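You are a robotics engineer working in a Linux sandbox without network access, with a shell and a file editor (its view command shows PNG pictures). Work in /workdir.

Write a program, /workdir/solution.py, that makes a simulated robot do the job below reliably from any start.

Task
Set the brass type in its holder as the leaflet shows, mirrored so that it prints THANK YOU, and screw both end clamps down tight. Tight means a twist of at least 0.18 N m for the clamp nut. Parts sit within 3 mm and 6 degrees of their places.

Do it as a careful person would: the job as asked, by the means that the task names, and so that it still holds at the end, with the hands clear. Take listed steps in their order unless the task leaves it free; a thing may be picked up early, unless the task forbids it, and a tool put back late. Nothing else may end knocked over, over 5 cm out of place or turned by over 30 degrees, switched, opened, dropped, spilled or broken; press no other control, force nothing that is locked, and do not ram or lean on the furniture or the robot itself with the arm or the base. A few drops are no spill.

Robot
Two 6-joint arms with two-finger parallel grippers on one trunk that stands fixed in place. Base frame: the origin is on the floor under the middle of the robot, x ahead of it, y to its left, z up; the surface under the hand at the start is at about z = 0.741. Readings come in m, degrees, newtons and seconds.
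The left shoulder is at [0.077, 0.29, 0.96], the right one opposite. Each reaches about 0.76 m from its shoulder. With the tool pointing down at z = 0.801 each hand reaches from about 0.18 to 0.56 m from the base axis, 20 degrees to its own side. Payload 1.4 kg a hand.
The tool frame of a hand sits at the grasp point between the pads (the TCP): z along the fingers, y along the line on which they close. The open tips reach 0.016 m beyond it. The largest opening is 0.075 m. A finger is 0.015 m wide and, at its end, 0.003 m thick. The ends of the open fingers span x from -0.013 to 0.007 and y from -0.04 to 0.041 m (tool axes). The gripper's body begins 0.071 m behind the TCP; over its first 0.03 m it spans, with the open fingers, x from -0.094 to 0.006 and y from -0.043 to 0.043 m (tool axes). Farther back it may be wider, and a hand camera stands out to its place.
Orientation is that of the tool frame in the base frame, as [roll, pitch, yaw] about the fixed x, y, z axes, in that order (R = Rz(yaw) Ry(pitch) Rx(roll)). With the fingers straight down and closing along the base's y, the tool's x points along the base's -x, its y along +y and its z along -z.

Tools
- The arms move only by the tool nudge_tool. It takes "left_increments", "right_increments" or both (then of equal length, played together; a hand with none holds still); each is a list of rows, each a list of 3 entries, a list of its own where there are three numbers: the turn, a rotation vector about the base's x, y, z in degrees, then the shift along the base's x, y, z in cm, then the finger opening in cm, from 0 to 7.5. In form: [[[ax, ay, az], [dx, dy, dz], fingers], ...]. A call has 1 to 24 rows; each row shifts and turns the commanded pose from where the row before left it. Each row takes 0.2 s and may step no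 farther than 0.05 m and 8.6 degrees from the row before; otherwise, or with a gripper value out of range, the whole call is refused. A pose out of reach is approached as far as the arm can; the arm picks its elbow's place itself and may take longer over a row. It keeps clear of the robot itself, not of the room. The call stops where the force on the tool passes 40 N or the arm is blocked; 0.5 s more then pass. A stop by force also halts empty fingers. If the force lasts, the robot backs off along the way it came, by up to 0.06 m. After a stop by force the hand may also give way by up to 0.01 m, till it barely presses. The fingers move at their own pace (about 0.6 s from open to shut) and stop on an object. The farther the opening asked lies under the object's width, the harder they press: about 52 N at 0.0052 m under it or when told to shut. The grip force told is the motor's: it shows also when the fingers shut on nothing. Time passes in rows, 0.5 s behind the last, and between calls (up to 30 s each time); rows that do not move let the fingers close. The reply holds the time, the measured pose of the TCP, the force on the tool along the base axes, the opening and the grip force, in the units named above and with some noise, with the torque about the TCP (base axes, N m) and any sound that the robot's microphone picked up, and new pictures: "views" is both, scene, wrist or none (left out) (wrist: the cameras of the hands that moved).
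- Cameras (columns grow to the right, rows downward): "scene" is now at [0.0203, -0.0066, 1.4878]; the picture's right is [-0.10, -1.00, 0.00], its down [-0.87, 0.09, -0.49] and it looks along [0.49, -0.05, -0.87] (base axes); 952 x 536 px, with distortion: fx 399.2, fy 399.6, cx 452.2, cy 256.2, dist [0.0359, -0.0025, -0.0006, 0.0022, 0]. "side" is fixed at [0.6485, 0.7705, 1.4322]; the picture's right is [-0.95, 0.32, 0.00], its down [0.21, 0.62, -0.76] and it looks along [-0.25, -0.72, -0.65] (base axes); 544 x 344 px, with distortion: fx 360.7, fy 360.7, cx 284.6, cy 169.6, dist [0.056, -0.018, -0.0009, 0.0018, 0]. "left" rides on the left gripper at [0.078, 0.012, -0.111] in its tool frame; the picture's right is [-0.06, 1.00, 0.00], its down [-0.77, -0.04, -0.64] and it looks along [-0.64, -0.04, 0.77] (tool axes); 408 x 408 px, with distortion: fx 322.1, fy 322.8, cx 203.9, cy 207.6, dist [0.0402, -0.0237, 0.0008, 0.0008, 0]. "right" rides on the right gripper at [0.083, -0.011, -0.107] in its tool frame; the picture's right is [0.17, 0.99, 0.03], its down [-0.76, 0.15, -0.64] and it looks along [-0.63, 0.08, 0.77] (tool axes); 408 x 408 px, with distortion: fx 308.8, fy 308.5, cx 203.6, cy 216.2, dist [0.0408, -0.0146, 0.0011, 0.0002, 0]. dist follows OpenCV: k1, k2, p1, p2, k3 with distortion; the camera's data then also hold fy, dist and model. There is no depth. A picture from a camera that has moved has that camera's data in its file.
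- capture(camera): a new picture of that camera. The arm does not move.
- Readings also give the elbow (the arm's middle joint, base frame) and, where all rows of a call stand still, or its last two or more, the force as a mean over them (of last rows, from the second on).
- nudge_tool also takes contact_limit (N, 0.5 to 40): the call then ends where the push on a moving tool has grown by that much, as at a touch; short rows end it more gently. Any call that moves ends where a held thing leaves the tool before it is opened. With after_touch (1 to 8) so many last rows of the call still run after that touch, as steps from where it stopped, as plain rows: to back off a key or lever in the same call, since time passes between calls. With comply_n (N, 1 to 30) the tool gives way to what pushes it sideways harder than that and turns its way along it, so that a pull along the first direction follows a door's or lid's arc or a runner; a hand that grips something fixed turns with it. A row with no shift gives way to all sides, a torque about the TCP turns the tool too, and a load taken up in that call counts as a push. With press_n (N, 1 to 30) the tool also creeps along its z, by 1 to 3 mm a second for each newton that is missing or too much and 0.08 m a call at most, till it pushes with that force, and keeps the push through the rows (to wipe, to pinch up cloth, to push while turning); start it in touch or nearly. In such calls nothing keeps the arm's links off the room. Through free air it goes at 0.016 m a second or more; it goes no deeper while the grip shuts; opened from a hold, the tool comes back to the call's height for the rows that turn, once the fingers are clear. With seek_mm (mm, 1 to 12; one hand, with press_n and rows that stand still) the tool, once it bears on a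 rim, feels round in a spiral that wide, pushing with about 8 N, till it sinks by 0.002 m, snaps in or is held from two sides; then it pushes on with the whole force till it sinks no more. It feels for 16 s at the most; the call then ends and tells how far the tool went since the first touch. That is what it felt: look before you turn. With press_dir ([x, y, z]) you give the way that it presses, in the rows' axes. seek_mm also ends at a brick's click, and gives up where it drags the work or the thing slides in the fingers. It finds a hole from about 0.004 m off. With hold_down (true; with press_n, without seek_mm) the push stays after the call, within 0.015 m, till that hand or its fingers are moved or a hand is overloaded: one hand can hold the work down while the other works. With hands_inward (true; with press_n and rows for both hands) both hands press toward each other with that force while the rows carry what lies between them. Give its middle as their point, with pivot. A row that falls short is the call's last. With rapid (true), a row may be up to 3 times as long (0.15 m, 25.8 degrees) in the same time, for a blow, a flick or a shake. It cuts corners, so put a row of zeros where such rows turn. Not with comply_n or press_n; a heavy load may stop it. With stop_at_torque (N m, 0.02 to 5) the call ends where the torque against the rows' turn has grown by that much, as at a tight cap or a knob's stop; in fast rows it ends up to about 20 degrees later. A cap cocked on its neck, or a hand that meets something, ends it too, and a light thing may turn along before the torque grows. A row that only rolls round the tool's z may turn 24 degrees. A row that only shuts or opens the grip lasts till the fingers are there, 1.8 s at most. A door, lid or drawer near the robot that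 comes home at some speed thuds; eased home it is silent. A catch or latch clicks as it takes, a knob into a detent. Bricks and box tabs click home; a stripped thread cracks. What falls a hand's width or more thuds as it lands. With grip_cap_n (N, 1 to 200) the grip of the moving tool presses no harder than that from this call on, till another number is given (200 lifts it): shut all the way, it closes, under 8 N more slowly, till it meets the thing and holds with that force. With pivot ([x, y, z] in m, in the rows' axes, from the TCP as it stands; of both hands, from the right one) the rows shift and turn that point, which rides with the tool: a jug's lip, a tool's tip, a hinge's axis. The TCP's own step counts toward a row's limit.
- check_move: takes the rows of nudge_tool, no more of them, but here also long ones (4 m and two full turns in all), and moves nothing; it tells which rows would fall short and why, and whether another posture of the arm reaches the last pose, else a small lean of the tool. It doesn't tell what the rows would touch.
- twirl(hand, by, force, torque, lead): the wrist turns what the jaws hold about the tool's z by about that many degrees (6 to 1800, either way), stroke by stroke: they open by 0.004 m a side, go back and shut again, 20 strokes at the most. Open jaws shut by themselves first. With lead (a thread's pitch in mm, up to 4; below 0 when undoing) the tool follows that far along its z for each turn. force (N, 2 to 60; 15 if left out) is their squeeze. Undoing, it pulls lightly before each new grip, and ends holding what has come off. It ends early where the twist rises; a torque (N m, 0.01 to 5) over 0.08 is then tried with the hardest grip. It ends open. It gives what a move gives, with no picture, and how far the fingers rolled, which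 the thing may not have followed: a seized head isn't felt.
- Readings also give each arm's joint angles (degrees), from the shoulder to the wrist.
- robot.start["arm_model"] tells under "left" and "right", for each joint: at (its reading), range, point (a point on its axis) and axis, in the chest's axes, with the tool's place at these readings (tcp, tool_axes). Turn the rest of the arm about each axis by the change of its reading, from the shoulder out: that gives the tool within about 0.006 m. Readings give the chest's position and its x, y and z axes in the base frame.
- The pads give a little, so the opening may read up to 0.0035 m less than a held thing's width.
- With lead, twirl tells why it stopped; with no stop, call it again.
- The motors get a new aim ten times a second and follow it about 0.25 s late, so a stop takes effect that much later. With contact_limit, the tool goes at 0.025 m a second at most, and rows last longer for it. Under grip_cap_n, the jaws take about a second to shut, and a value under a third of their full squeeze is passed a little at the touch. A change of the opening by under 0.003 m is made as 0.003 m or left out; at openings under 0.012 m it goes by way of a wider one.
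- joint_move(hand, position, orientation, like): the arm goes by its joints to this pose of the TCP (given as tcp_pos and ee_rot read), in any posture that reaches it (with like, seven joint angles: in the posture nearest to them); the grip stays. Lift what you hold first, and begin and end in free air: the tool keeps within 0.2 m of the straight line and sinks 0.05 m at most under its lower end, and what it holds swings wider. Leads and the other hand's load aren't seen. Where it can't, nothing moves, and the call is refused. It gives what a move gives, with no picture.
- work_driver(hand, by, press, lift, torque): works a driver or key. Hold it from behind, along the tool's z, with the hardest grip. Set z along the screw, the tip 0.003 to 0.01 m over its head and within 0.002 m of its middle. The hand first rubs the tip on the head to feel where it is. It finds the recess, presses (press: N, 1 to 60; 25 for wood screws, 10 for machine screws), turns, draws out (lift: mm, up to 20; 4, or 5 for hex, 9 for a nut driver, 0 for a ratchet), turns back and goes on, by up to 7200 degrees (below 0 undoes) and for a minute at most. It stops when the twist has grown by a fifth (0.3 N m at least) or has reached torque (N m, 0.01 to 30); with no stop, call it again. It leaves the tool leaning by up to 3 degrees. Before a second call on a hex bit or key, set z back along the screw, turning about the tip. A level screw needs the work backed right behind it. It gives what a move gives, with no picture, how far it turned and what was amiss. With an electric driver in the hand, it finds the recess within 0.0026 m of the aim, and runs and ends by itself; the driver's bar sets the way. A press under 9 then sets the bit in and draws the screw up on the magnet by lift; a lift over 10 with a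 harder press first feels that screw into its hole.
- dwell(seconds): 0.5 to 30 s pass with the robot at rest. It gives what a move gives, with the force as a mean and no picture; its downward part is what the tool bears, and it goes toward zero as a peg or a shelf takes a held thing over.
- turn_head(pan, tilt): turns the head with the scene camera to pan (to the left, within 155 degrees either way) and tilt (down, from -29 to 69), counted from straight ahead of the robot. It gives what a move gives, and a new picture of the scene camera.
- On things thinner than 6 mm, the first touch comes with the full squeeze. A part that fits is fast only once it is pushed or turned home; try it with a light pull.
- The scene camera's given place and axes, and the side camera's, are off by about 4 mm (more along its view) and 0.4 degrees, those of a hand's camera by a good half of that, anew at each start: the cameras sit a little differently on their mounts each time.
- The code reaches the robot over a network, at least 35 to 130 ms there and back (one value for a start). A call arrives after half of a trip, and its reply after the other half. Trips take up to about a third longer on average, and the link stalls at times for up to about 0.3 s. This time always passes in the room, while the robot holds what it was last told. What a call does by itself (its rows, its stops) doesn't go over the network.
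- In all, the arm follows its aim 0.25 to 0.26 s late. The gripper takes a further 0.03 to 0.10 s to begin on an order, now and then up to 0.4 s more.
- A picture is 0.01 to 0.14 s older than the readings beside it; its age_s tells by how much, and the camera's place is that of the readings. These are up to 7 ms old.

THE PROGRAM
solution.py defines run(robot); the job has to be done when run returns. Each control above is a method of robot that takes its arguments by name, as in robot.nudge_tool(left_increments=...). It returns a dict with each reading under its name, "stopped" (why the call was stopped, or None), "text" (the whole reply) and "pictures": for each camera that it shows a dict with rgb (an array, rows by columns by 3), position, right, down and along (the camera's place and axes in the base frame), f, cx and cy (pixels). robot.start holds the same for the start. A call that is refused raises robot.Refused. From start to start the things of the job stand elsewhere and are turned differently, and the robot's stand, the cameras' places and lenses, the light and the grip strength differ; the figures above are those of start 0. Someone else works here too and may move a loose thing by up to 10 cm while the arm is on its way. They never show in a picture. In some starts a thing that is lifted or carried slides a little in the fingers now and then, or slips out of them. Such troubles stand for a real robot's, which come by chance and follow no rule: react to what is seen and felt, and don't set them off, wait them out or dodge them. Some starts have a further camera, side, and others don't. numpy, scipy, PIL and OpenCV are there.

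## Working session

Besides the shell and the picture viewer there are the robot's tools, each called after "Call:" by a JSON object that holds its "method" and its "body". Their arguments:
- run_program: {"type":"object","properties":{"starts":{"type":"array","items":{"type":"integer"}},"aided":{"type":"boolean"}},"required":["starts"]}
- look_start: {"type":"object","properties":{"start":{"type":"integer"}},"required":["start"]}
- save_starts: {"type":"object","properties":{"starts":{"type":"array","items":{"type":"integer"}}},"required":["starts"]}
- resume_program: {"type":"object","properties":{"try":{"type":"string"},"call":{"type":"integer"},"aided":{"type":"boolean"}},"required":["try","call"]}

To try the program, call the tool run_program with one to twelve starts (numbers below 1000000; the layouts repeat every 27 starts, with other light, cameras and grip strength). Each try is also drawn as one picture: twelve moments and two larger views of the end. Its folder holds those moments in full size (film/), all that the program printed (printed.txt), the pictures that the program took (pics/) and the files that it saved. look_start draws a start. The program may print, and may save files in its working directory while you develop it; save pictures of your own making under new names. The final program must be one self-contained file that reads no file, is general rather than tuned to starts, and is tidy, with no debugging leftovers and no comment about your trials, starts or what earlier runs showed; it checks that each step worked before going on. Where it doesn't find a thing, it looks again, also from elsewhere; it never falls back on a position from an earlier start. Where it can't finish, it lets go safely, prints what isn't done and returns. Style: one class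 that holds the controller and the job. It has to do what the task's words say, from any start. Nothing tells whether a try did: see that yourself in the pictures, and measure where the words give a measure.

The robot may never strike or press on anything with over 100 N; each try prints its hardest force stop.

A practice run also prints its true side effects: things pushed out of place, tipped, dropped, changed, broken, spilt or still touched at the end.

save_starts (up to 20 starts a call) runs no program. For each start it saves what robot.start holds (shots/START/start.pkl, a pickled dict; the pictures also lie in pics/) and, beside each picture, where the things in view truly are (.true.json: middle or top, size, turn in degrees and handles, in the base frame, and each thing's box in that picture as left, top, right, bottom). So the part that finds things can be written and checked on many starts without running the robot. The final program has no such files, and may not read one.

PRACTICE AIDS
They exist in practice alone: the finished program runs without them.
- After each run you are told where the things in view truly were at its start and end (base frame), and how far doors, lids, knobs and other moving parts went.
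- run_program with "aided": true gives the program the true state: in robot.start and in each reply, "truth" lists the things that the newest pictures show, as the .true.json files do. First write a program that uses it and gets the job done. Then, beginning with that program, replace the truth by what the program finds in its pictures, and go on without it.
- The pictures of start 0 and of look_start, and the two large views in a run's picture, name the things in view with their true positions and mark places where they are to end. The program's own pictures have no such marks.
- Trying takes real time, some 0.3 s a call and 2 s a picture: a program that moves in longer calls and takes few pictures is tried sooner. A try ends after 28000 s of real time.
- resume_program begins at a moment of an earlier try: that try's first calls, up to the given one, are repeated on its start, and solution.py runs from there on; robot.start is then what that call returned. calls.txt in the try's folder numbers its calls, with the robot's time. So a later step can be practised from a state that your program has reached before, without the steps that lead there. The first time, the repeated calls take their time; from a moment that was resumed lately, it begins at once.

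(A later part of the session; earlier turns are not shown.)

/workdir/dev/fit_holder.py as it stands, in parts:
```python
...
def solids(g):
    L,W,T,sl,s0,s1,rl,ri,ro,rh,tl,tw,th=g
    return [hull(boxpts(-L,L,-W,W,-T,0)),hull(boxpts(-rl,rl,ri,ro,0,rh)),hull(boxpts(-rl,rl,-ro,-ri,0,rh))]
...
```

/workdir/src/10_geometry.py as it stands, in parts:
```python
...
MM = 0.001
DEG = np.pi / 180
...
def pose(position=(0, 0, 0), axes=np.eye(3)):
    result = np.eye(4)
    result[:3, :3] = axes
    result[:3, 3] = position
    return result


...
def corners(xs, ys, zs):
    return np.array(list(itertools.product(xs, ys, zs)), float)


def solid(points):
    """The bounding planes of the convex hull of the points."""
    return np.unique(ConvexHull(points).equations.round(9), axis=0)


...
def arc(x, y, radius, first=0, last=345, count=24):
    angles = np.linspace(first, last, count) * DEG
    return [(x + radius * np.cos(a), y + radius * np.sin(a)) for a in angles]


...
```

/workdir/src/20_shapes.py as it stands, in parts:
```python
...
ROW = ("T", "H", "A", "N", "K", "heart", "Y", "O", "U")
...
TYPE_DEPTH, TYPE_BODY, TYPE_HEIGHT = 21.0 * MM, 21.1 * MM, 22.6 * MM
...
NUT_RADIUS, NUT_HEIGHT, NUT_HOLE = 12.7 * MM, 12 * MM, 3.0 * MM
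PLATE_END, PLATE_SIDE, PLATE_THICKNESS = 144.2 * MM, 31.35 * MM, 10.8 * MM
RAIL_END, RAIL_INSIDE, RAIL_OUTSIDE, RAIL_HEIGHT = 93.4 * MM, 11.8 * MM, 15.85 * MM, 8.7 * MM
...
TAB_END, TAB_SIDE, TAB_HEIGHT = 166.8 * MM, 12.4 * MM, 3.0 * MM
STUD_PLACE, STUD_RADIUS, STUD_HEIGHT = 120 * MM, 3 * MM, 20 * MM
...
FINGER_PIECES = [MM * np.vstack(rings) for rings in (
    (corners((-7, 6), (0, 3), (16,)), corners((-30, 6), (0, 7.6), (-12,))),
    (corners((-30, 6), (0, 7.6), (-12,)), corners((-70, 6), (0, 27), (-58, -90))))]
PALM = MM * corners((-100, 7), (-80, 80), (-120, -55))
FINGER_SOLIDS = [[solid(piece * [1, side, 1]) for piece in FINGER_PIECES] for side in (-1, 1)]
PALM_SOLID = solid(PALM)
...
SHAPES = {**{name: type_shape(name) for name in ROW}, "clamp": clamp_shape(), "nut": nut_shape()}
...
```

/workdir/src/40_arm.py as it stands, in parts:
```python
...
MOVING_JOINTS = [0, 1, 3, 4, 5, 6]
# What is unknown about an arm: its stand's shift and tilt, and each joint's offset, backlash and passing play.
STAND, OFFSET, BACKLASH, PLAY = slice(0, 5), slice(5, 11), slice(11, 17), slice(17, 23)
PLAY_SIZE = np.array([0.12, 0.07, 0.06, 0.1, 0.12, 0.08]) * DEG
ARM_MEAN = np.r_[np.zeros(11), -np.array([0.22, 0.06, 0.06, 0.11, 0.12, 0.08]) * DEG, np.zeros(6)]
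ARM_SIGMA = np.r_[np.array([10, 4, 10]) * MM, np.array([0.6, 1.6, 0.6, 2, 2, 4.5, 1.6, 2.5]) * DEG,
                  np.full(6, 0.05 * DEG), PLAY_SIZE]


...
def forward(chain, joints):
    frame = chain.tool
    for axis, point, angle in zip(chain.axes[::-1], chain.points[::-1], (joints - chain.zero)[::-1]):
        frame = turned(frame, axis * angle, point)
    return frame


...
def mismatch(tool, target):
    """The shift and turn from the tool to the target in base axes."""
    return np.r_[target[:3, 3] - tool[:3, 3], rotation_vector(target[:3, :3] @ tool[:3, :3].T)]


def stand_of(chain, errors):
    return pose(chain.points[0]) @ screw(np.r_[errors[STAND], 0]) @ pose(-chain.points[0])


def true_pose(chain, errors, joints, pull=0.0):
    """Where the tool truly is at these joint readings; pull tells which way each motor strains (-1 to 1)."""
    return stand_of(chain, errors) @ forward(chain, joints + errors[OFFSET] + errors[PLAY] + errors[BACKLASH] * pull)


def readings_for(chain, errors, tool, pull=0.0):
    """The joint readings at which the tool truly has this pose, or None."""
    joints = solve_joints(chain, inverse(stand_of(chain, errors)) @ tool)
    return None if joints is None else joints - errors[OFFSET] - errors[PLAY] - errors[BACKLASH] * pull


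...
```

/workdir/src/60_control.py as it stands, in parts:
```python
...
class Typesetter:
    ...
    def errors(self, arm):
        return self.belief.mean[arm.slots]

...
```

```bash
cd /workdir && cat $(ls -d runs/* | tail -1)/notes.txt | tr -s ' '
```

```text
[3 t4] q [ 31. 41.51 74.52 53.34 72.96 -57.4 ]
[27 t22] J1 1 0.04 1 mean [-0.29 0.51 -0.25 0.05 -0.36 -0.25] dstd [0.03 0.08 0.07 0.05 0.01 0.04] P [0.24 0.17 0.33] F [1.59 0.87 0.57]
[51 t40] J1 1 0.12 1 mean [-0.19 0.43 -0.19 -0.04 -0.36 -0.2 ] dstd [0.02 0.02 0.03 0.02 0. 0.02] P [0.12 0.15 0.08] F [1.15 0.81 0.57]
[75 t58] J1 1 0.4 1 mean [-0.13 0.45 -0.2 -0.06 -0.35 -0.22] dstd [0.03 0.04 0.06 0.06 0.02 0.02] P [0.17 0.23 0.16] F [2.02 1.22 0.61]
[99 t76] J1 1 1.2 1 mean [-0.03 0.32 -0.03 0.04 -0.31 -0.08] dstd [0.03 0.05 0.1 0.17 0.03 0.04] P [0.52 0.35 0.21] F [2.76 1.75 0.74]
[99 t76] e3 [-0.2 -0.3 -0.3 -0.1 -0.1 -0.2 -0.2 -0.2 -0.2 -0.2 0.1 0.2 0.1 0.2 0.1 0. 0.1 -0.1 0.1 0.1 0. 0.1 0. -0. ] 
 e4 [-0.3 0.3 0.3 0.2 0.1 0.2 0.1 0.2 0.1 0.1 -0.1 -0.1 -0.1 -0.2 -0.2 -0.1 0.2 0.1 -0.2 -0.3 0.2 0.2 0.3 0.3]
[123 t95] J1 1 4 1 mean [-0.05 0.16 0.01 -0.15 -0.17 -0.08] dstd [0.11 0.04 0.16 0.15 0.06 0.06] P [0.7 0.68 0.63] F [3.69 1.99 0.93]
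[123 t95] e3 [-0. 0. -0.1 -0.4 -0.3 -0.4 0. 0. 0.1 -0.3 -0.3 -0.2 -0.3 0. -0. 0. 0.3 0.3 0.3 0.3 0.3 0.3 0.4 0.3] 
 e4 [ 0.1 -0.3 0.1 0.1 0.4 0.3 -0.1 -0.1 -0.1 0.1 0.1 -0.1 -0. -0.4 -0.3 -0.4 -0.5 -0.4 -0.4 -0.4 -0.4 -0.4 -0.2 -0.3]
[147 t166] J1 1 1.2 12 mean [-0.01 0.09 -0.06 0.02 -0.07 -0. ] dstd [0.04 0.03 0.08 0.06 0.02 0.03] P [0.21 0.28 0.22] F [1.62 1.24 0.59]
[171 t188] J1 1 1.2 1 mean [-0.04 0.12 -0.03 -0.11 -0.07 -0.06] dstd [0.04 0.04 0.11 0.08 0.03 0.03] P [0.28 0.29 0.3 ] F [2.65 1.6 0.8 ]
[171 t188] e3 [ 0.2 -0.1 0. 0. 0. 0.1 0.2 -0.2 -0.3 -0.2 -0.1 -0.1 -0.2 -0.1 -0.1 -0.2 -0.1 -0.1 -0.1 0.1 0. 0.1 0.2 0.2] 
 e4 [-0.2 -0. -0.1 -0.1 -0.1 -0.1 -0.2 0.1 0.2 0.1 -0. -0. 0. -0.1 -0.1 -0.1 -0.2 -0.2 -0.2 -0.3 -0.2 -0.3 -0.3 -0.3]
[195 t206] J6 6 0.3 1 mean [-0.29 0.09 0.13 -0.1 -0.07 0.04] dstd [0.02 0.01 0.04 0.03 0.01 0.04] P [0.1 0.12 0.1 ] F [1.79 1.01 0.61]
[219 t224] J6 6 2 1 mean [-0.23 0.12 -0.05 -0.07 -0.09 0.02] dstd [0.02 0.03 0.06 0.09 0.04 0.12] P [0.29 0.16 0.32] F [2.34 1.1 0.55]
[219 t224] e3 [-0. 0. -0.1 0. -0. -0. 0. 0.1 -0. 0.1 -0. -0.2 -0.2 -0.2 -0.1 -0.1 -0.2 -0.1 -0.1 -0.1 -0. -0. 0.1 0.1] 
 e4 [ 0. -0. 0.1 -0.1 -0. 0. -0.2 -0.1 0. -0.1 0. 0.2 0.1 0.1 0. 0. -0.1 -0.2 -0.1 -0.1 -0.3 -0.3 -0.4 -0.3]
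[243 t242] J6 6 7 1 mean [-0.21 0.1 -0.18 -0.01 -0.07 -0.04] dstd [0.09 0.06 0.18 0.17 0.03 0.16] P [0.69 0.64 0.62] F [3.04 1.83 0.78]
[243 t242] e3 [ 0.2 0.2 0.1 0.2 0.2 0.1 0.1 -0.4 -0.6 -0.5 -0.5 -0.2 -0.3 0. -0. -0.2 -0.1 -0.4 -0.3 -0.4 -0.3 -0.3 -0.4 -0.4] 
 e4 [-0.1 -0.1 -0.1 0.2 -0.1 -0.2 -0.2 0.4 0.2 0.1 0.1 -0.1 0.1 -0.3 0. 0.1 0. 0.2 -0.1 -0.1 -0.1 -0.2 0.1 -0. ]
[267 t260] J5 5 0.5 1 mean [-0.15 0.09 -0.34 0.04 0.14 -0.21] dstd [0.03 0.03 0.04 0.03 0. 0.03] P [0.17 0.18 0.14] F [1.55 0.85 0.64]
[291 t278] J5 5 1.5 1 mean [-0.07 0.09 -0.23 0.05 -0.02 -0.06] dstd [0.07 0.04 0.07 0.07 0.11 0.07] P [0.4 0.52 0.28] F [3.15 1.55 0.67]
[291 t278] e3 [-0.3 -0.2 -0.2 -0.1 -0.2 -0.1 -0.2 -0.2 -0.3 -0.2 -0.1 -0.2 -0.1 -0.1 -0.1 -0.2 -0.2 -0.3 -0.3 -0.4 -0.3 -0.2 -0.5 -0.3] 
 e4 [-0. 0.1 0.1 -0. 0. 0. 0.1 0.1 0.2 0.1 0.1 0.1 0. -0.2 -0. -0. -0.1 0. -0. 0.1 0. 0.1 0.1 0.2]
[315 t297] J2 2 0.5 1 mean [-0.02 0.31 -0.2 -0.02 -0.21 -0.08] dstd [0.03 0.03 0.09 0.11 0.04 0.03] P [0.42 0.37 0.4 ] F [3.17 1.82 0.86]
[339 t315] J2 2 2.5 1 mean [-0.09 -0.15 -0.15 -0.03 -0.14 -0.03] dstd [0.08 0.14 0.16 0.18 0.05 0.04] P [0.4 0.64 0.87] F [5.18 2.99 1.38]
[339 t315] e3 [-0.5 -0.5 -0.3 -0.5 -0.7 -0.2 -0.5 -0.1 -0.4 -0.4 -0.5 -0.3 -0.4 -0. 0.1 0.4 0.2 0.2 0. 0. -0. 0. 0.3 0.4] 
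 e4 [ 0.4 0.1 -0.2 0.1 0.3 0. 0.1 -0.2 0.2 0.2 0.2 0.1 0.3 -0.2 -0.2 -0.5 -0. -0.3 -0. -0.2 -0.1 -0.2 -0.3 -0.4]
[363 t386] J2 2 2.5 12 mean [-0.09 -0.2 -0.01 -0.09 -0.16 0.03] dstd [0.06 0.17 0.17 0.21 0.03 0.04] P [0.64 0.7 0.99] F [3.98 2.27 1.24]
```

```bash
cd /workdir && python3 - <<'E'
p='src/40_arm.py'; s=open(p).read()
s=s.replace('''# What is unknown about an arm: its stand's shift and tilt, and each joint's offset, backlash and passing play.
STAND, OFFSET, BACKLASH, PLAY = slice(0, 5), slice(5, 11), slice(11, 17), slice(17, 23)
PLAY_SIZE = np.array([0.12, 0.07, 0.06, 0.1, 0.12, 0.08]) * DEG
ARM_MEAN = np.r_[np.zeros(11), -np.array([0.22, 0.06, 0.06, 0.11, 0.12, 0.08]) * DEG, np.zeros(6)]
ARM_SIGMA = np.r_[np.array([10, 4, 10]) * MM, np.array([0.6, 1.6, 0.6, 2, 2, 4.5, 1.6, 2.5]) * DEG,
                  np.full(6, 0.05 * DEG), PLAY_SIZE]
''','''# What is unknown about an arm: its stand's shift and tilt, and each joint's offset and passing play.
STAND, OFFSET, PLAY = slice(0, 5), slice(5, 11), slice(11, 17)
PLAY_SIZE = np.array([0.12, 0.08, 0.08, 0.14, 0.16, 0.12]) * DEG
ARM_SIGMA = np.r_[np.array([10, 4, 10]) * MM, np.array([0.6, 1.6, 0.6, 2, 2, 4.5, 1.6, 2.5]) * DEG, PLAY_SIZE]
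BACKLASH = np.array([0.19, 0, 0, 0, 0, 0]) * DEG
''')
s=s.replace('''def true_pose(chain, errors, joints, pull=0.0):
    """Where the tool truly is at these joint readings; pull tells which way each motor strains (-1 to 1)."""
    return stand_of(chain, errors) @ forward(chain, joints + errors[OFFSET] + errors[PLAY] + errors[BACKLASH] * pull)


def readings_for(chain, errors, tool, pull=0.0):''','''def true_pose(chain, errors, joints):
    """Where the tool truly is at these joint readings."""
    return stand_of(chain, errors) @ forward(chain, joints + errors[OFFSET] + errors[PLAY])


def readings_for(chain, errors, tool):''')
s=s.replace(" - errors[PLAY] - errors[BACKLASH] * pull"," - errors[PLAY]")
s=s.replace('''def stand_of(''','''def slopes_at(chain, joints, point):
    """How a point of the tool shifts, and the tool turns, with each joint."""
    tool = forward(chain, joints) @ pose(point)
    return np.transpose([mismatch(tool, forward(chain, joints + step) @ pose(point)) for step in 1e-5 * np.eye(6)]) / 1e-5


def stand_of(''')
open(p,'w').write(s)

p='src/20_shapes.py'; s=open(p).read()
s=s.replace('''PALM = MM * corners((-100, 7), (-80, 80), (-120, -55))
''','''PALM = MM * corners((-100, 7), (-80, 80), (-120, -55))
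''')
s+='''

def outline_points(points, spacing):
    """Points along the edges of a prism, given as two rings of four corners."""
    pairs = [(i, i ^ bit) for i in range(8) for bit in (1, 2, 4) if not i & bit]
    return np.vstack([np.linspace(points[i], points[j], 2 + int(np.linalg.norm(points[i] - points[j]) / spacing))
                      for i, j in pairs])


def box(xs, ys, zs):
    points = corners(xs, ys, zs)
    return Record(planes=solid(points), points=points)


def body_of(name):
    """A thing's solid, to keep clear of; a thing with no name counts as a wide post."""
    if name in SHAPES:
        return Record(planes=SHAPES[name].solids[0], points=SHAPES[name].box) if name != "nut" else post(NUT_RADIUS, 0, NUT_HEIGHT)
    return post(16 * MM, 0, TYPE_HEIGHT)


def post(radius, low, high, x=0.0):
    points = np.array([(*corner, z) for corner in arc(x, 0, radius, 0, 330, 12) for z in (low, high)])
    return Record(planes=solid(points), points=points)


BODIES = {name: box(*np.transpose([SHAPES[name].box[0], SHAPES[name].box[-1]])) for name in (*ROW, "clamp")}
BODIES.update({"nut": post(NUT_RADIUS, 0, NUT_HEIGHT), None: post(16 * MM, 0, TYPE_HEIGHT)})
HOLDER_BODIES = [box((-PLATE_END, PLATE_END), (-PLATE_SIDE, PLATE_SIDE), (-PLATE_THICKNESS, 0)),
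                 box((-TAB_END, TAB_END), (-TAB_SIDE, TAB_SIDE), (-PLATE_THICKNESS, -2 * MM)),
                 *(box((-RAIL_END, RAIL_END), (side * RAIL_INSIDE, side * RAIL_OUTSIDE), (0, RAIL_HEIGHT)) for side in (-1, 1)),
                 *(post(STUD_RADIUS, 0, STUD_HEIGHT, side * STUD_PLACE) for side in (-1, 1))]
FINGER_POINTS = np.vstack([outline_points(piece, spacing) for piece, spacing in zip(FINGER_PIECES, (3 * MM, 9 * MM))])
'''
a=s.index('def body_of'); b=s.index('def post(')
s=s[:a]+s[b:]
open(p,'w').write(s)
E
python3 - <<'E'
import cv2,glob
import numpy as np
fs=sorted(glob.glob('/workdir/runs/010_start0/film/*')); print(fs)
E
```

```text
['/workdir/runs/010_start0/film/00_0s.png', '/workdir/runs/010_start0/film/01_21s.png', '/workdir/runs/010_start0/film/02_42s.png', '/workdir/runs/010_start0/film/03_63s.png', '/workdir/runs/010_start0/film/04_84s.png', '/workdir/runs/010_start0/film/05_107s.png', '/workdir/runs/010_start0/film/06_130s.png', '/workdir/runs/010_start0/film/07_166s.png', '/workdir/runs/010_start0/film/08_205s.png', '/workdir/runs/010_start0/film/09_253s.png', '/workdir/runs/010_start0/film/10_311s.png', '/workdir/runs/010_start0/film/11_386s.png']
```

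```bash
cd /workdir && ls -la . src dev && wc -l src/*.py && cat src/10_geometry.py src/20_shapes.py
```

```text
.:
total 80
drwxr-xr-x  8 agent agent  4096 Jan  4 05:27 .
drwxr-xr-x 22 root  root   4096 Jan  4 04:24 ..
drwxr-xr-x  2 agent agent  4096 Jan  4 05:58 dev
drwxr-xr-x  2 agent agent  4096 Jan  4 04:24 pics
drwxr-xr-x 14 agent agent  4096 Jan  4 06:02 runs
drwxr-xr-x 32 agent agent  4096 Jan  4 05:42 shots
-rw-r--r--  1 agent agent 46690 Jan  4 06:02 solution.py
drwxr-xr-x  2 agent agent  4096 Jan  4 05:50 src
drwxr-xr-x  3 agent agent  4096 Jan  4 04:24 start0

dev:
total 66156
drwxr-xr-x 2 agent agent     4096 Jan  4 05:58 .
drwxr-xr-x 8 agent agent     4096 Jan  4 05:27 ..
-rw-r--r-- 1 agent agent      442 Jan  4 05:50 build.py
-rw-r--r-- 1 agent agent     2218 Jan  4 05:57 core.py
-rw-r--r-- 1 agent agent     2511 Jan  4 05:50 e1.py
-rw-r--r-- 1 agent agent     1319 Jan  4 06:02 e2.py
-rw-r--r-- 1 agent agent     2313 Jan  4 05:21 exp_arm.py
-rw-r--r-- 1 agent agent     1896 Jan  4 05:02 exp_head.py
-rw-r--r-- 1 agent agent    12229 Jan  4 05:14 finger.pkl
-rw-r--r-- 1 agent agent     3591 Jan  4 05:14 fit_finger.py
-rw-r--r-- 1 agent agent     4939 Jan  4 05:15 fit_holder.py
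-rw-r--r-- 1 agent agent 54553165 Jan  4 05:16 holder.pkl
-rw-r--r-- 1 agent agent     5065 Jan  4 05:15 lib.py
-rw-r--r-- 1 agent agent     1086 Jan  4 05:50 logger.py
-rw-r--r-- 1 agent agent  6408833 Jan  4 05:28 meas.pkl
-rw-r--r-- 1 agent agent  6670504 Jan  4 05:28 meas2.pkl
-rw-r--r-- 1 agent agent      785 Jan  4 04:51 mont.py
-rw-r--r-- 1 agent agent     2981 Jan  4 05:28 t_armfit.py
-rw-r--r-- 1 agent agent     3073 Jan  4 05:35 t_armfit2.py
-rw-r--r-- 1 agent agent     3047 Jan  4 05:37 t_armfit3.py
-rw-r--r-- 1 agent agent     3349 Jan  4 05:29 t_dims.py
-rw-r--r-- 1 agent agent     2904 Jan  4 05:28 t_meas.py
-rw-r--r-- 1 agent agent     1984 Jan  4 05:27 t_parts.py
-rw-r--r-- 1 agent agent      903 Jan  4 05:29 t_play.py
-rw-r--r-- 1 agent agent     1185 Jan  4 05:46 t_scene.py

src:
total 72
drwxr-xr-x 2 agent agent  4096 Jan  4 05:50 .
drwxr-xr-x 8 agent agent  4096 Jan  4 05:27 ..
-rw-r--r-- 1 agent agent  3770 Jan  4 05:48 10_geometry.py
-rw-r--r-- 1 agent agent  8815 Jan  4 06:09 20_shapes.py
-rw-r--r-- 1 agent agent 10644 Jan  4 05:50 30_vision.py
-rw-r--r-- 1 agent agent  4668 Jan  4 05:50 35_bench.py
-rw-r--r-- 1 agent agent  6899 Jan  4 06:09 40_arm.py
-rw-r--r-- 1 agent agent   445 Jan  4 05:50 50_settings.py
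-rw-r--r-- 1 agent agent 10386 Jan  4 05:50 60_control.py
-rw-r--r-- 1 agent agent    47 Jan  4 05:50 90_run.py
  124 src/10_geometry.py
  156 src/20_shapes.py
  194 src/30_vision.py
   88 src/35_bench.py
  152 src/40_arm.py
    9 src/50_settings.py
  194 src/60_control.py
    4 src/90_run.py
  921 total
"""Sets the brass type of THANK YOU in its holder and screws both end clamps down.

Lengths are in metres and angles in radians; a pose is a 4 x 4 matrix. The holder's frame has
x along the row to the right, y away from the red stripe and z up from the top of the plate.
A part's frame stands on its foot and is parallel to the holder's once the part is in place.
"""
import itertools
from types import SimpleNamespace as Record

import cv2
import numpy as np
from scipy.ndimage import gaussian_filter1d
from scipy.spatial import ConvexHull
from scipy.spatial.transform import Rotation

MM = 0.001
DEG = np.pi / 180
EX, EY, EZ = np.eye(3)


# ---------------------------------------------------------------- geometry

def rotation(vector):
    return cv2.Rodrigues(np.asarray(vector, float))[0]


def rotation_vector(matrix):
    skew = (matrix - matrix.T)[[2, 0, 1], [1, 2, 0]] / 2
    if np.trace(matrix) < -0.9:
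        return Rotation.from_matrix(matrix).as_rotvec()
    return skew / np.sinc(np.arctan2(np.linalg.norm(skew), (np.trace(matrix) - 1) / 2) / np.pi)


def pose(position=(0, 0, 0), axes=np.eye(3)):
    result = np.eye(4)
    result[:3, :3] = axes
    result[:3, 3] = position
    return result


def upright(position, yaw):
    return pose(position, rotation(yaw * EZ))


def inverse(frame):
    return pose(-frame[:3, 3] @ frame[:3, :3], frame[:3, :3].T)


def apply(frame, points):
    return np.asarray(points) @ frame[:3, :3].T + frame[:3, 3]


def screw(vector):
    """The pose for three shifts followed by a rotation vector."""
    return pose(vector[:3], rotation(vector[3:]))


def between(first, second):
    """The shift and turn that lead from the first pose to the second, in the first one's axes."""
    step = inverse(first) @ second
    return np.r_[step[:3, 3], rotation_vector(step[:3, :3])]


def shifted(frame, shift):
    return pose(frame[:3, 3] + shift, frame[:3, :3])


def turned(frame, vector, pivot):
    turn = rotation(vector)
    return pose(pivot + turn @ (frame[:3, 3] - pivot), turn @ frame[:3, :3])


def wrap(angle, period=2 * np.pi):
    return (angle + period / 2) % period - period / 2


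def yaw_of(frame):
    return np.arctan2(frame[1, 0] - frame[0, 1], frame[0, 0] + frame[1, 1])


def tilt_of(frame):
    return np.arccos(np.clip(frame[2, 2], -1, 1))


def unit(vectors):
    return vectors / np.maximum(np.linalg.norm(vectors, axis=-1, keepdims=True), 1e-12)


def tool_axes(heading, lean):
    """Fingers down with the camera looking along heading, then leant forward about their closing line."""
    return rotation(heading * EZ) @ rotation(-lean * EY) @ np.diag([-1.0, 1.0, -1.0])


def corners(xs, ys, zs):
    return np.array(list(itertools.product(xs, ys, zs)), float)


def solid(points):
    """The bounding planes of the convex hull of the points."""
    return np.unique(ConvexHull(points).equations.round(9), axis=0)


def clearance(points, planes):
    return (points @ planes[:, :3].T + planes[:, 3]).max(-1)


def hidden(eye, points, planes, margin):
    """Whether the lines from the eye to the points pass through a solid grown by the margin."""
    start = planes[:, :3] @ eye + planes[:, 3] - margin
    end = points @ planes[:, :3].T + planes[:, 3] - margin
    cross = start / np.where(np.abs(start - end) < 1e-12, 1e-12, start - end)
    enter = np.where(start > 0, np.where(end > 0, 2, cross), 0).max(-1)
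    leave = np.where((start <= 0) & (end > 0), cross, 1).min(-1)
    return enter < leave


def arc(x, y, radius, first=0, last=345, count=24):
    angles = np.linspace(first, last, count) * DEG
    return [(x + radius * np.cos(a), y + radius * np.sin(a)) for a in angles]


def rectangle(left, right, near, far):
    return [(left, near), (right, near), (right, far), (left, far)]


# ---------------------------------------------------------------- the parts, the holder and the hand

ROW = ("T", "H", "A", "N", "K", "heart", "Y", "O", "U")
TYPE_WIDTH = {name: width * MM for name, width in zip(ROW, (15.5, 17.0, 18.2, 17.6, 16.5, 21.0, 17.6, 18.9, 17.1))}
TYPE_DEPTH, TYPE_BODY, TYPE_HEIGHT = 21.0 * MM, 21.1 * MM, 22.6 * MM
REVERSIBLE = ("H", "N", "O")
# Outlines of the mirrored faces in mm, with the raised metal to the left of the line.
GLYPHS = {
    "T": [[(6.6, 8.2), (-6.6, 8.2), (-6.6, 4.4), (-1.9, 4.4), (-1.9, -8.2), (1.9, -8.2), (1.9, 4.4), (6.6, 4.4)]],
    "H": [[(-7.2, -8.2), (-3.4, -8.2), (-3.4, -1.9), (3.4, -1.9), (3.4, -8.2), (7.2, -8.2), (7.2, 8.2),
           (3.4, 8.2), (3.4, 1.9), (-3.4, 1.9), (-3.4, 8.2), (-7.2, 8.2)]],
    "A": [[(1.9, 8.2), (-1.9, 8.2), (-7.8, -8.2), (-3.9, -8.2), (-2.6, -4.4), (2.6, -4.4), (3.9, -8.2), (7.8, -8.2)],
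          [(0, 2.9), (1.5, -1.3), (-1.5, -1.3)]],
    "N": [[(-7.3, -8.2), (-3.5, -8.2), (3.5, 2.2), (3.5, -8.2), (7.3, -8.2), (7.3, 8.2), (3.5, 8.2),
           (-3.5, -2.2), (-3.5, 8.2), (-7.3, 8.2)]],
    "K": [[(2.8, 8.2), (2.8, 1.8), (-2.4, 8.2), (-7, 8.2), (-1.3, 1.2), (-7, -8.2), (-2.7, -8.2), (1.6, -0.9),
           (2.8, -2.2), (2.8, -8.2), (6.6, -8.2), (6.6, 8.2)]],
    "heart": [[(0, -8.2)] + arc(4.5, 3.1, 4.7, -42, 163, 9) + arc(-4.5, 3.1, 4.7, 17, 222, 9)[1:]],
    "Y": [[(-1.9, -1.5), (-1.9, -8.2), (1.9, -8.2), (1.9, -1.5), (7.7, 8.2), (3.4, 8.2), (0, 2.2), (-3.4, 8.2),
           (-7.7, 8.2)]],
    "O": [arc(0, 0, 8.2), arc(0, 0, 4.3)[::-1]],
    "U": [[(-3.5, 8.2), (-7.3, 8.2)] + arc(0, -0.9, 7.3, 180, 360, 10) + [(7.3, 8.2), (3.5, 8.2)]
          + arc(0, -0.9, 3.5, 360, 180, 7)],
}
CLAMP_NOSE, CLAMP_TAIL, CLAMP_WIDTH, CLAMP_HEIGHT, CLAMP_HOLE = 37.7 * MM, 12.9 * MM, 20.7 * MM, 10.8 * MM, 3.6 * MM
NUT_RADIUS, NUT_HEIGHT, NUT_HOLE = 12.7 * MM, 12 * MM, 3.0 * MM
PLATE_END, PLATE_SIDE, PLATE_THICKNESS = 144.2 * MM, 31.35 * MM, 10.8 * MM
RAIL_END, RAIL_INSIDE, RAIL_OUTSIDE, RAIL_HEIGHT = 93.4 * MM, 11.8 * MM, 15.85 * MM, 8.7 * MM
STRIPE_END, STRIPE_INSIDE = 29.85 * MM, 24.0 * MM
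TAB_END, TAB_SIDE, TAB_HEIGHT = 166.8 * MM, 12.4 * MM, 3.0 * MM
STUD_PLACE, STUD_RADIUS, STUD_HEIGHT = 120 * MM, 3 * MM, 20 * MM

# One finger in the tool's frame, y counted from its gripping face: the outline that the hand camera sees.
FINGER_OUTLINE = MM * np.array([[-43.8, 1.4, -28.8], [-6.9, -0.1, 14.4], [5.7, 0.3, 15.8], [5.8, 2.9, 14.0],
                                [5.9, 7.4, -12.2], [6.05, 26.25, -57.6]])
FINGER_PIECES = [MM * np.vstack(rings) for rings in (
    (corners((-7, 6), (0, 3), (16,)), corners((-30, 6), (0, 7.6), (-12,))),
    (corners((-30, 6), (0, 7.6), (-12,)), corners((-70, 6), (0, 27), (-58, -90))))]
PALM = MM * corners((-100, 7), (-80, 80), (-120, -55))
FINGER_SOLIDS = [[solid(piece * [1, side, 1]) for piece in FINGER_PIECES] for side in (-1, 1)]
PALM_SOLID = solid(PALM)
TIP = 16 * MM

PLAIN, PALE, DARK, RED = range(4)
# How the colour changes on leaving a face across its edge; any change counts at a plain edge.
EDGE_COLOUR = np.array([[0, 0, 0], [-0.65, -0.62, -0.44], [0.58, 0.58, 0.58], [-0.35, 0.7, 0.62]])


def line_samples(start, end, spacing, look=PLAIN, weight=1.0, skip=0.5 * MM):
    """Rows of point, direction, look and weight along an edge."""
    start, end = np.asarray(start, float), np.asarray(end, float)
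    length = np.linalg.norm(end - start)
    count = max(1, round((length - 2 * skip) / spacing))
    along = skip + (np.arange(count)[:, None] + 0.5) / count * (length - 2 * skip)
    direction = (end - start) / length
    return np.c_[start + along * direction, np.tile(np.r_[direction, look, weight], (count, 1))]


def ring_samples(outline, height, spacing, look=PLAIN, weight=1.0):
    ring = np.c_[outline, np.full(len(outline), height)]
    return np.vstack([line_samples(a, b, spacing, look, weight) for a, b in zip(ring, np.roll(ring, -1, 0))])


def block(outline, low, high, spacing, top=(PLAIN, 1.0), sides=1.0, foot=1.0):
    """The edges and the solid of an upright prism."""
    edges = [ring_samples(outline, high, spacing, *top), ring_samples(outline, low, spacing, PLAIN, foot)]
    edges += [line_samples((*c, low), (*c, high), spacing, PLAIN, sides) for c in outline]
    edges = np.vstack(edges)
    return edges[edges[:, 7] > 0], solid([(*c, z) for c in outline for z in (low, high)])


def shape(blocks, extra, box):
    return Record(edges=np.vstack([edges for edges, _ in blocks] + extra), solids=[s for _, s in blocks], box=box)


def type_shape(name):
    half, deep = TYPE_WIDTH[name] / 2, TYPE_DEPTH / 2
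    body = block(rectangle(-half, half, -deep, deep), 0, TYPE_BODY, 2.5 * MM, top=(PLAIN, 0.5), foot=0.7)
    face = [ring_samples(MM * np.array(ring), TYPE_HEIGHT, 2 * MM, PALE) for ring in GLYPHS[name]]
    return shape([body], face, corners((-half, half), (-deep, deep), (0, TYPE_HEIGHT)))


def clamp_shape():
    """The clamp's frame stands under its hole; its nose points along -x."""
    outline = rectangle(-CLAMP_NOSE, CLAMP_TAIL, -CLAMP_WIDTH / 2, CLAMP_WIDTH / 2)
    hole = ring_samples(arc(0, 0, CLAMP_HOLE, 0, 330, 12), CLAMP_HEIGHT, 3 * MM, DARK)
    return shape([block(outline, 0, CLAMP_HEIGHT, 2.5 * MM)], [hole],
                 corners((-CLAMP_NOSE, CLAMP_TAIL), (-CLAMP_WIDTH / 2, CLAMP_WIDTH / 2), (0, CLAMP_HEIGHT)))


def nut_shape():
    hole = ring_samples(arc(0, 0, NUT_HOLE, 0, 330, 12), NUT_HEIGHT, 3 * MM, DARK)
    body = block(arc(0, 0, NUT_RADIUS, 0, 350, 36), 0, NUT_HEIGHT, 3 * MM, sides=0, foot=0)
    return shape([body], [hole], corners((-NUT_RADIUS, NUT_RADIUS), (-NUT_RADIUS, NUT_RADIUS), (0, NUT_HEIGHT)))


def holder_shape():
    spacing, floor = 6 * MM, -PLATE_THICKNESS
    blocks = [block(rectangle(-PLATE_END, PLATE_END, -PLATE_SIDE, PLATE_SIDE), floor, 0, spacing, sides=0, foot=0)]
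    for side in (-1, 1):
        rail = rectangle(-RAIL_END, RAIL_END, *sorted((side * RAIL_INSIDE, side * RAIL_OUTSIDE)))
        tab = rectangle(*sorted((side * (PLATE_END - 5 * MM), side * TAB_END)), -TAB_SIDE, TAB_SIDE)
        blocks += [block(rail, 0, RAIL_HEIGHT, 9 * MM, top=(PLAIN, 0.6), sides=0, foot=0),
                   block(tab, floor, floor + TAB_HEIGHT, spacing, top=(PLAIN, 0.6), sides=0, foot=0)]
    stripe = ring_samples(rectangle(-STRIPE_END, STRIPE_END, -PLATE_SIDE, -STRIPE_INSIDE), 0, 3 * MM, RED)
    return shape(blocks, [stripe[stripe[:, 1] > MM - PLATE_SIDE]],
                 corners((-TAB_END, TAB_END), (-PLATE_SIDE, PLATE_SIDE), (floor, RAIL_HEIGHT)))


def finger_shape(opening):
    edges = []
    for side in (-1, 1):
        chain = (FINGER_OUTLINE + opening / 2 * EY) * [1, side, 1]
        chain[0] += 0.25 * (chain[1] - chain[0])
        chain[-1] += 0.2 * (chain[-2] - chain[-1])
        edges += [line_samples(a, b, 3 * MM) for a, b in zip(chain, chain[1:])]
    return Record(edges=np.vstack(edges), solids=[])


def hand_solids(tool, opening):
    """The fingers and the palm as pairs of pose and solid."""
    return [(tool, PALM_SOLID)] + [(tool @ pose(side * opening / 2 * EY), piece)
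                                   for side, pieces in zip((-1, 1), FINGER_SOLIDS) for piece in pieces]



SHAPES = {**{name: type_shape(name) for name in ROW}, "clamp": clamp_shape(), "nut": nut_shape()}
HOLDER = holder_shape()
PLATE_OUTLINE = Record(edges=HOLDER.edges[(HOLDER.edges[:, 2] == 0) & (HOLDER.edges[:, 6] == PLAIN)], solids=HOLDER.solids)


def outline_points(points, spacing):
    """Points along the edges of a prism, given as two rings of four corners."""
    pairs = [(i, i ^ bit) for i in range(8) for bit in (1, 2, 4) if not i & bit]
    return np.vstack([np.linspace(points[i], points[j], 2 + int(np.linalg.norm(points[i] - points[j]) / spacing))
                      for i, j in pairs])


def box(xs, ys, zs):
    points = corners(xs, ys, zs)
    return Record(planes=solid(points), points=points)


def post(radius, low, high, x=0.0):
    points = np.array([(*corner, z) for corner in arc(x, 0, radius, 0, 330, 12) for z in (low, high)])
    return Record(planes=solid(points), points=points)


BODIES = {name: box(*np.transpose([SHAPES[name].box[0], SHAPES[name].box[-1]])) for name in (*ROW, "clamp")}
BODIES.update({"nut": post(NUT_RADIUS, 0, NUT_HEIGHT), None: post(16 * MM, 0, TYPE_HEIGHT)})
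HOLDER_BODIES = [box((-PLATE_END, PLATE_END), (-PLATE_SIDE, PLATE_SIDE), (-PLATE_THICKNESS, 0)),
                 box((-TAB_END, TAB_END), (-TAB_SIDE, TAB_SIDE), (-PLATE_THICKNESS, -2 * MM)),
                 *(box((-RAIL_END, RAIL_END), (side * RAIL_INSIDE, side * RAIL_OUTSIDE), (0, RAIL_HEIGHT)) for side in (-1, 1)),
                 *(post(STUD_RADIUS, 0, STUD_HEIGHT, side * STUD_PLACE) for side in (-1, 1))]
FINGER_POINTS = np.vstack([outline_points(piece, spacing) for piece, spacing in zip(FINGER_PIECES, (3 * MM, 9 * MM))])
```

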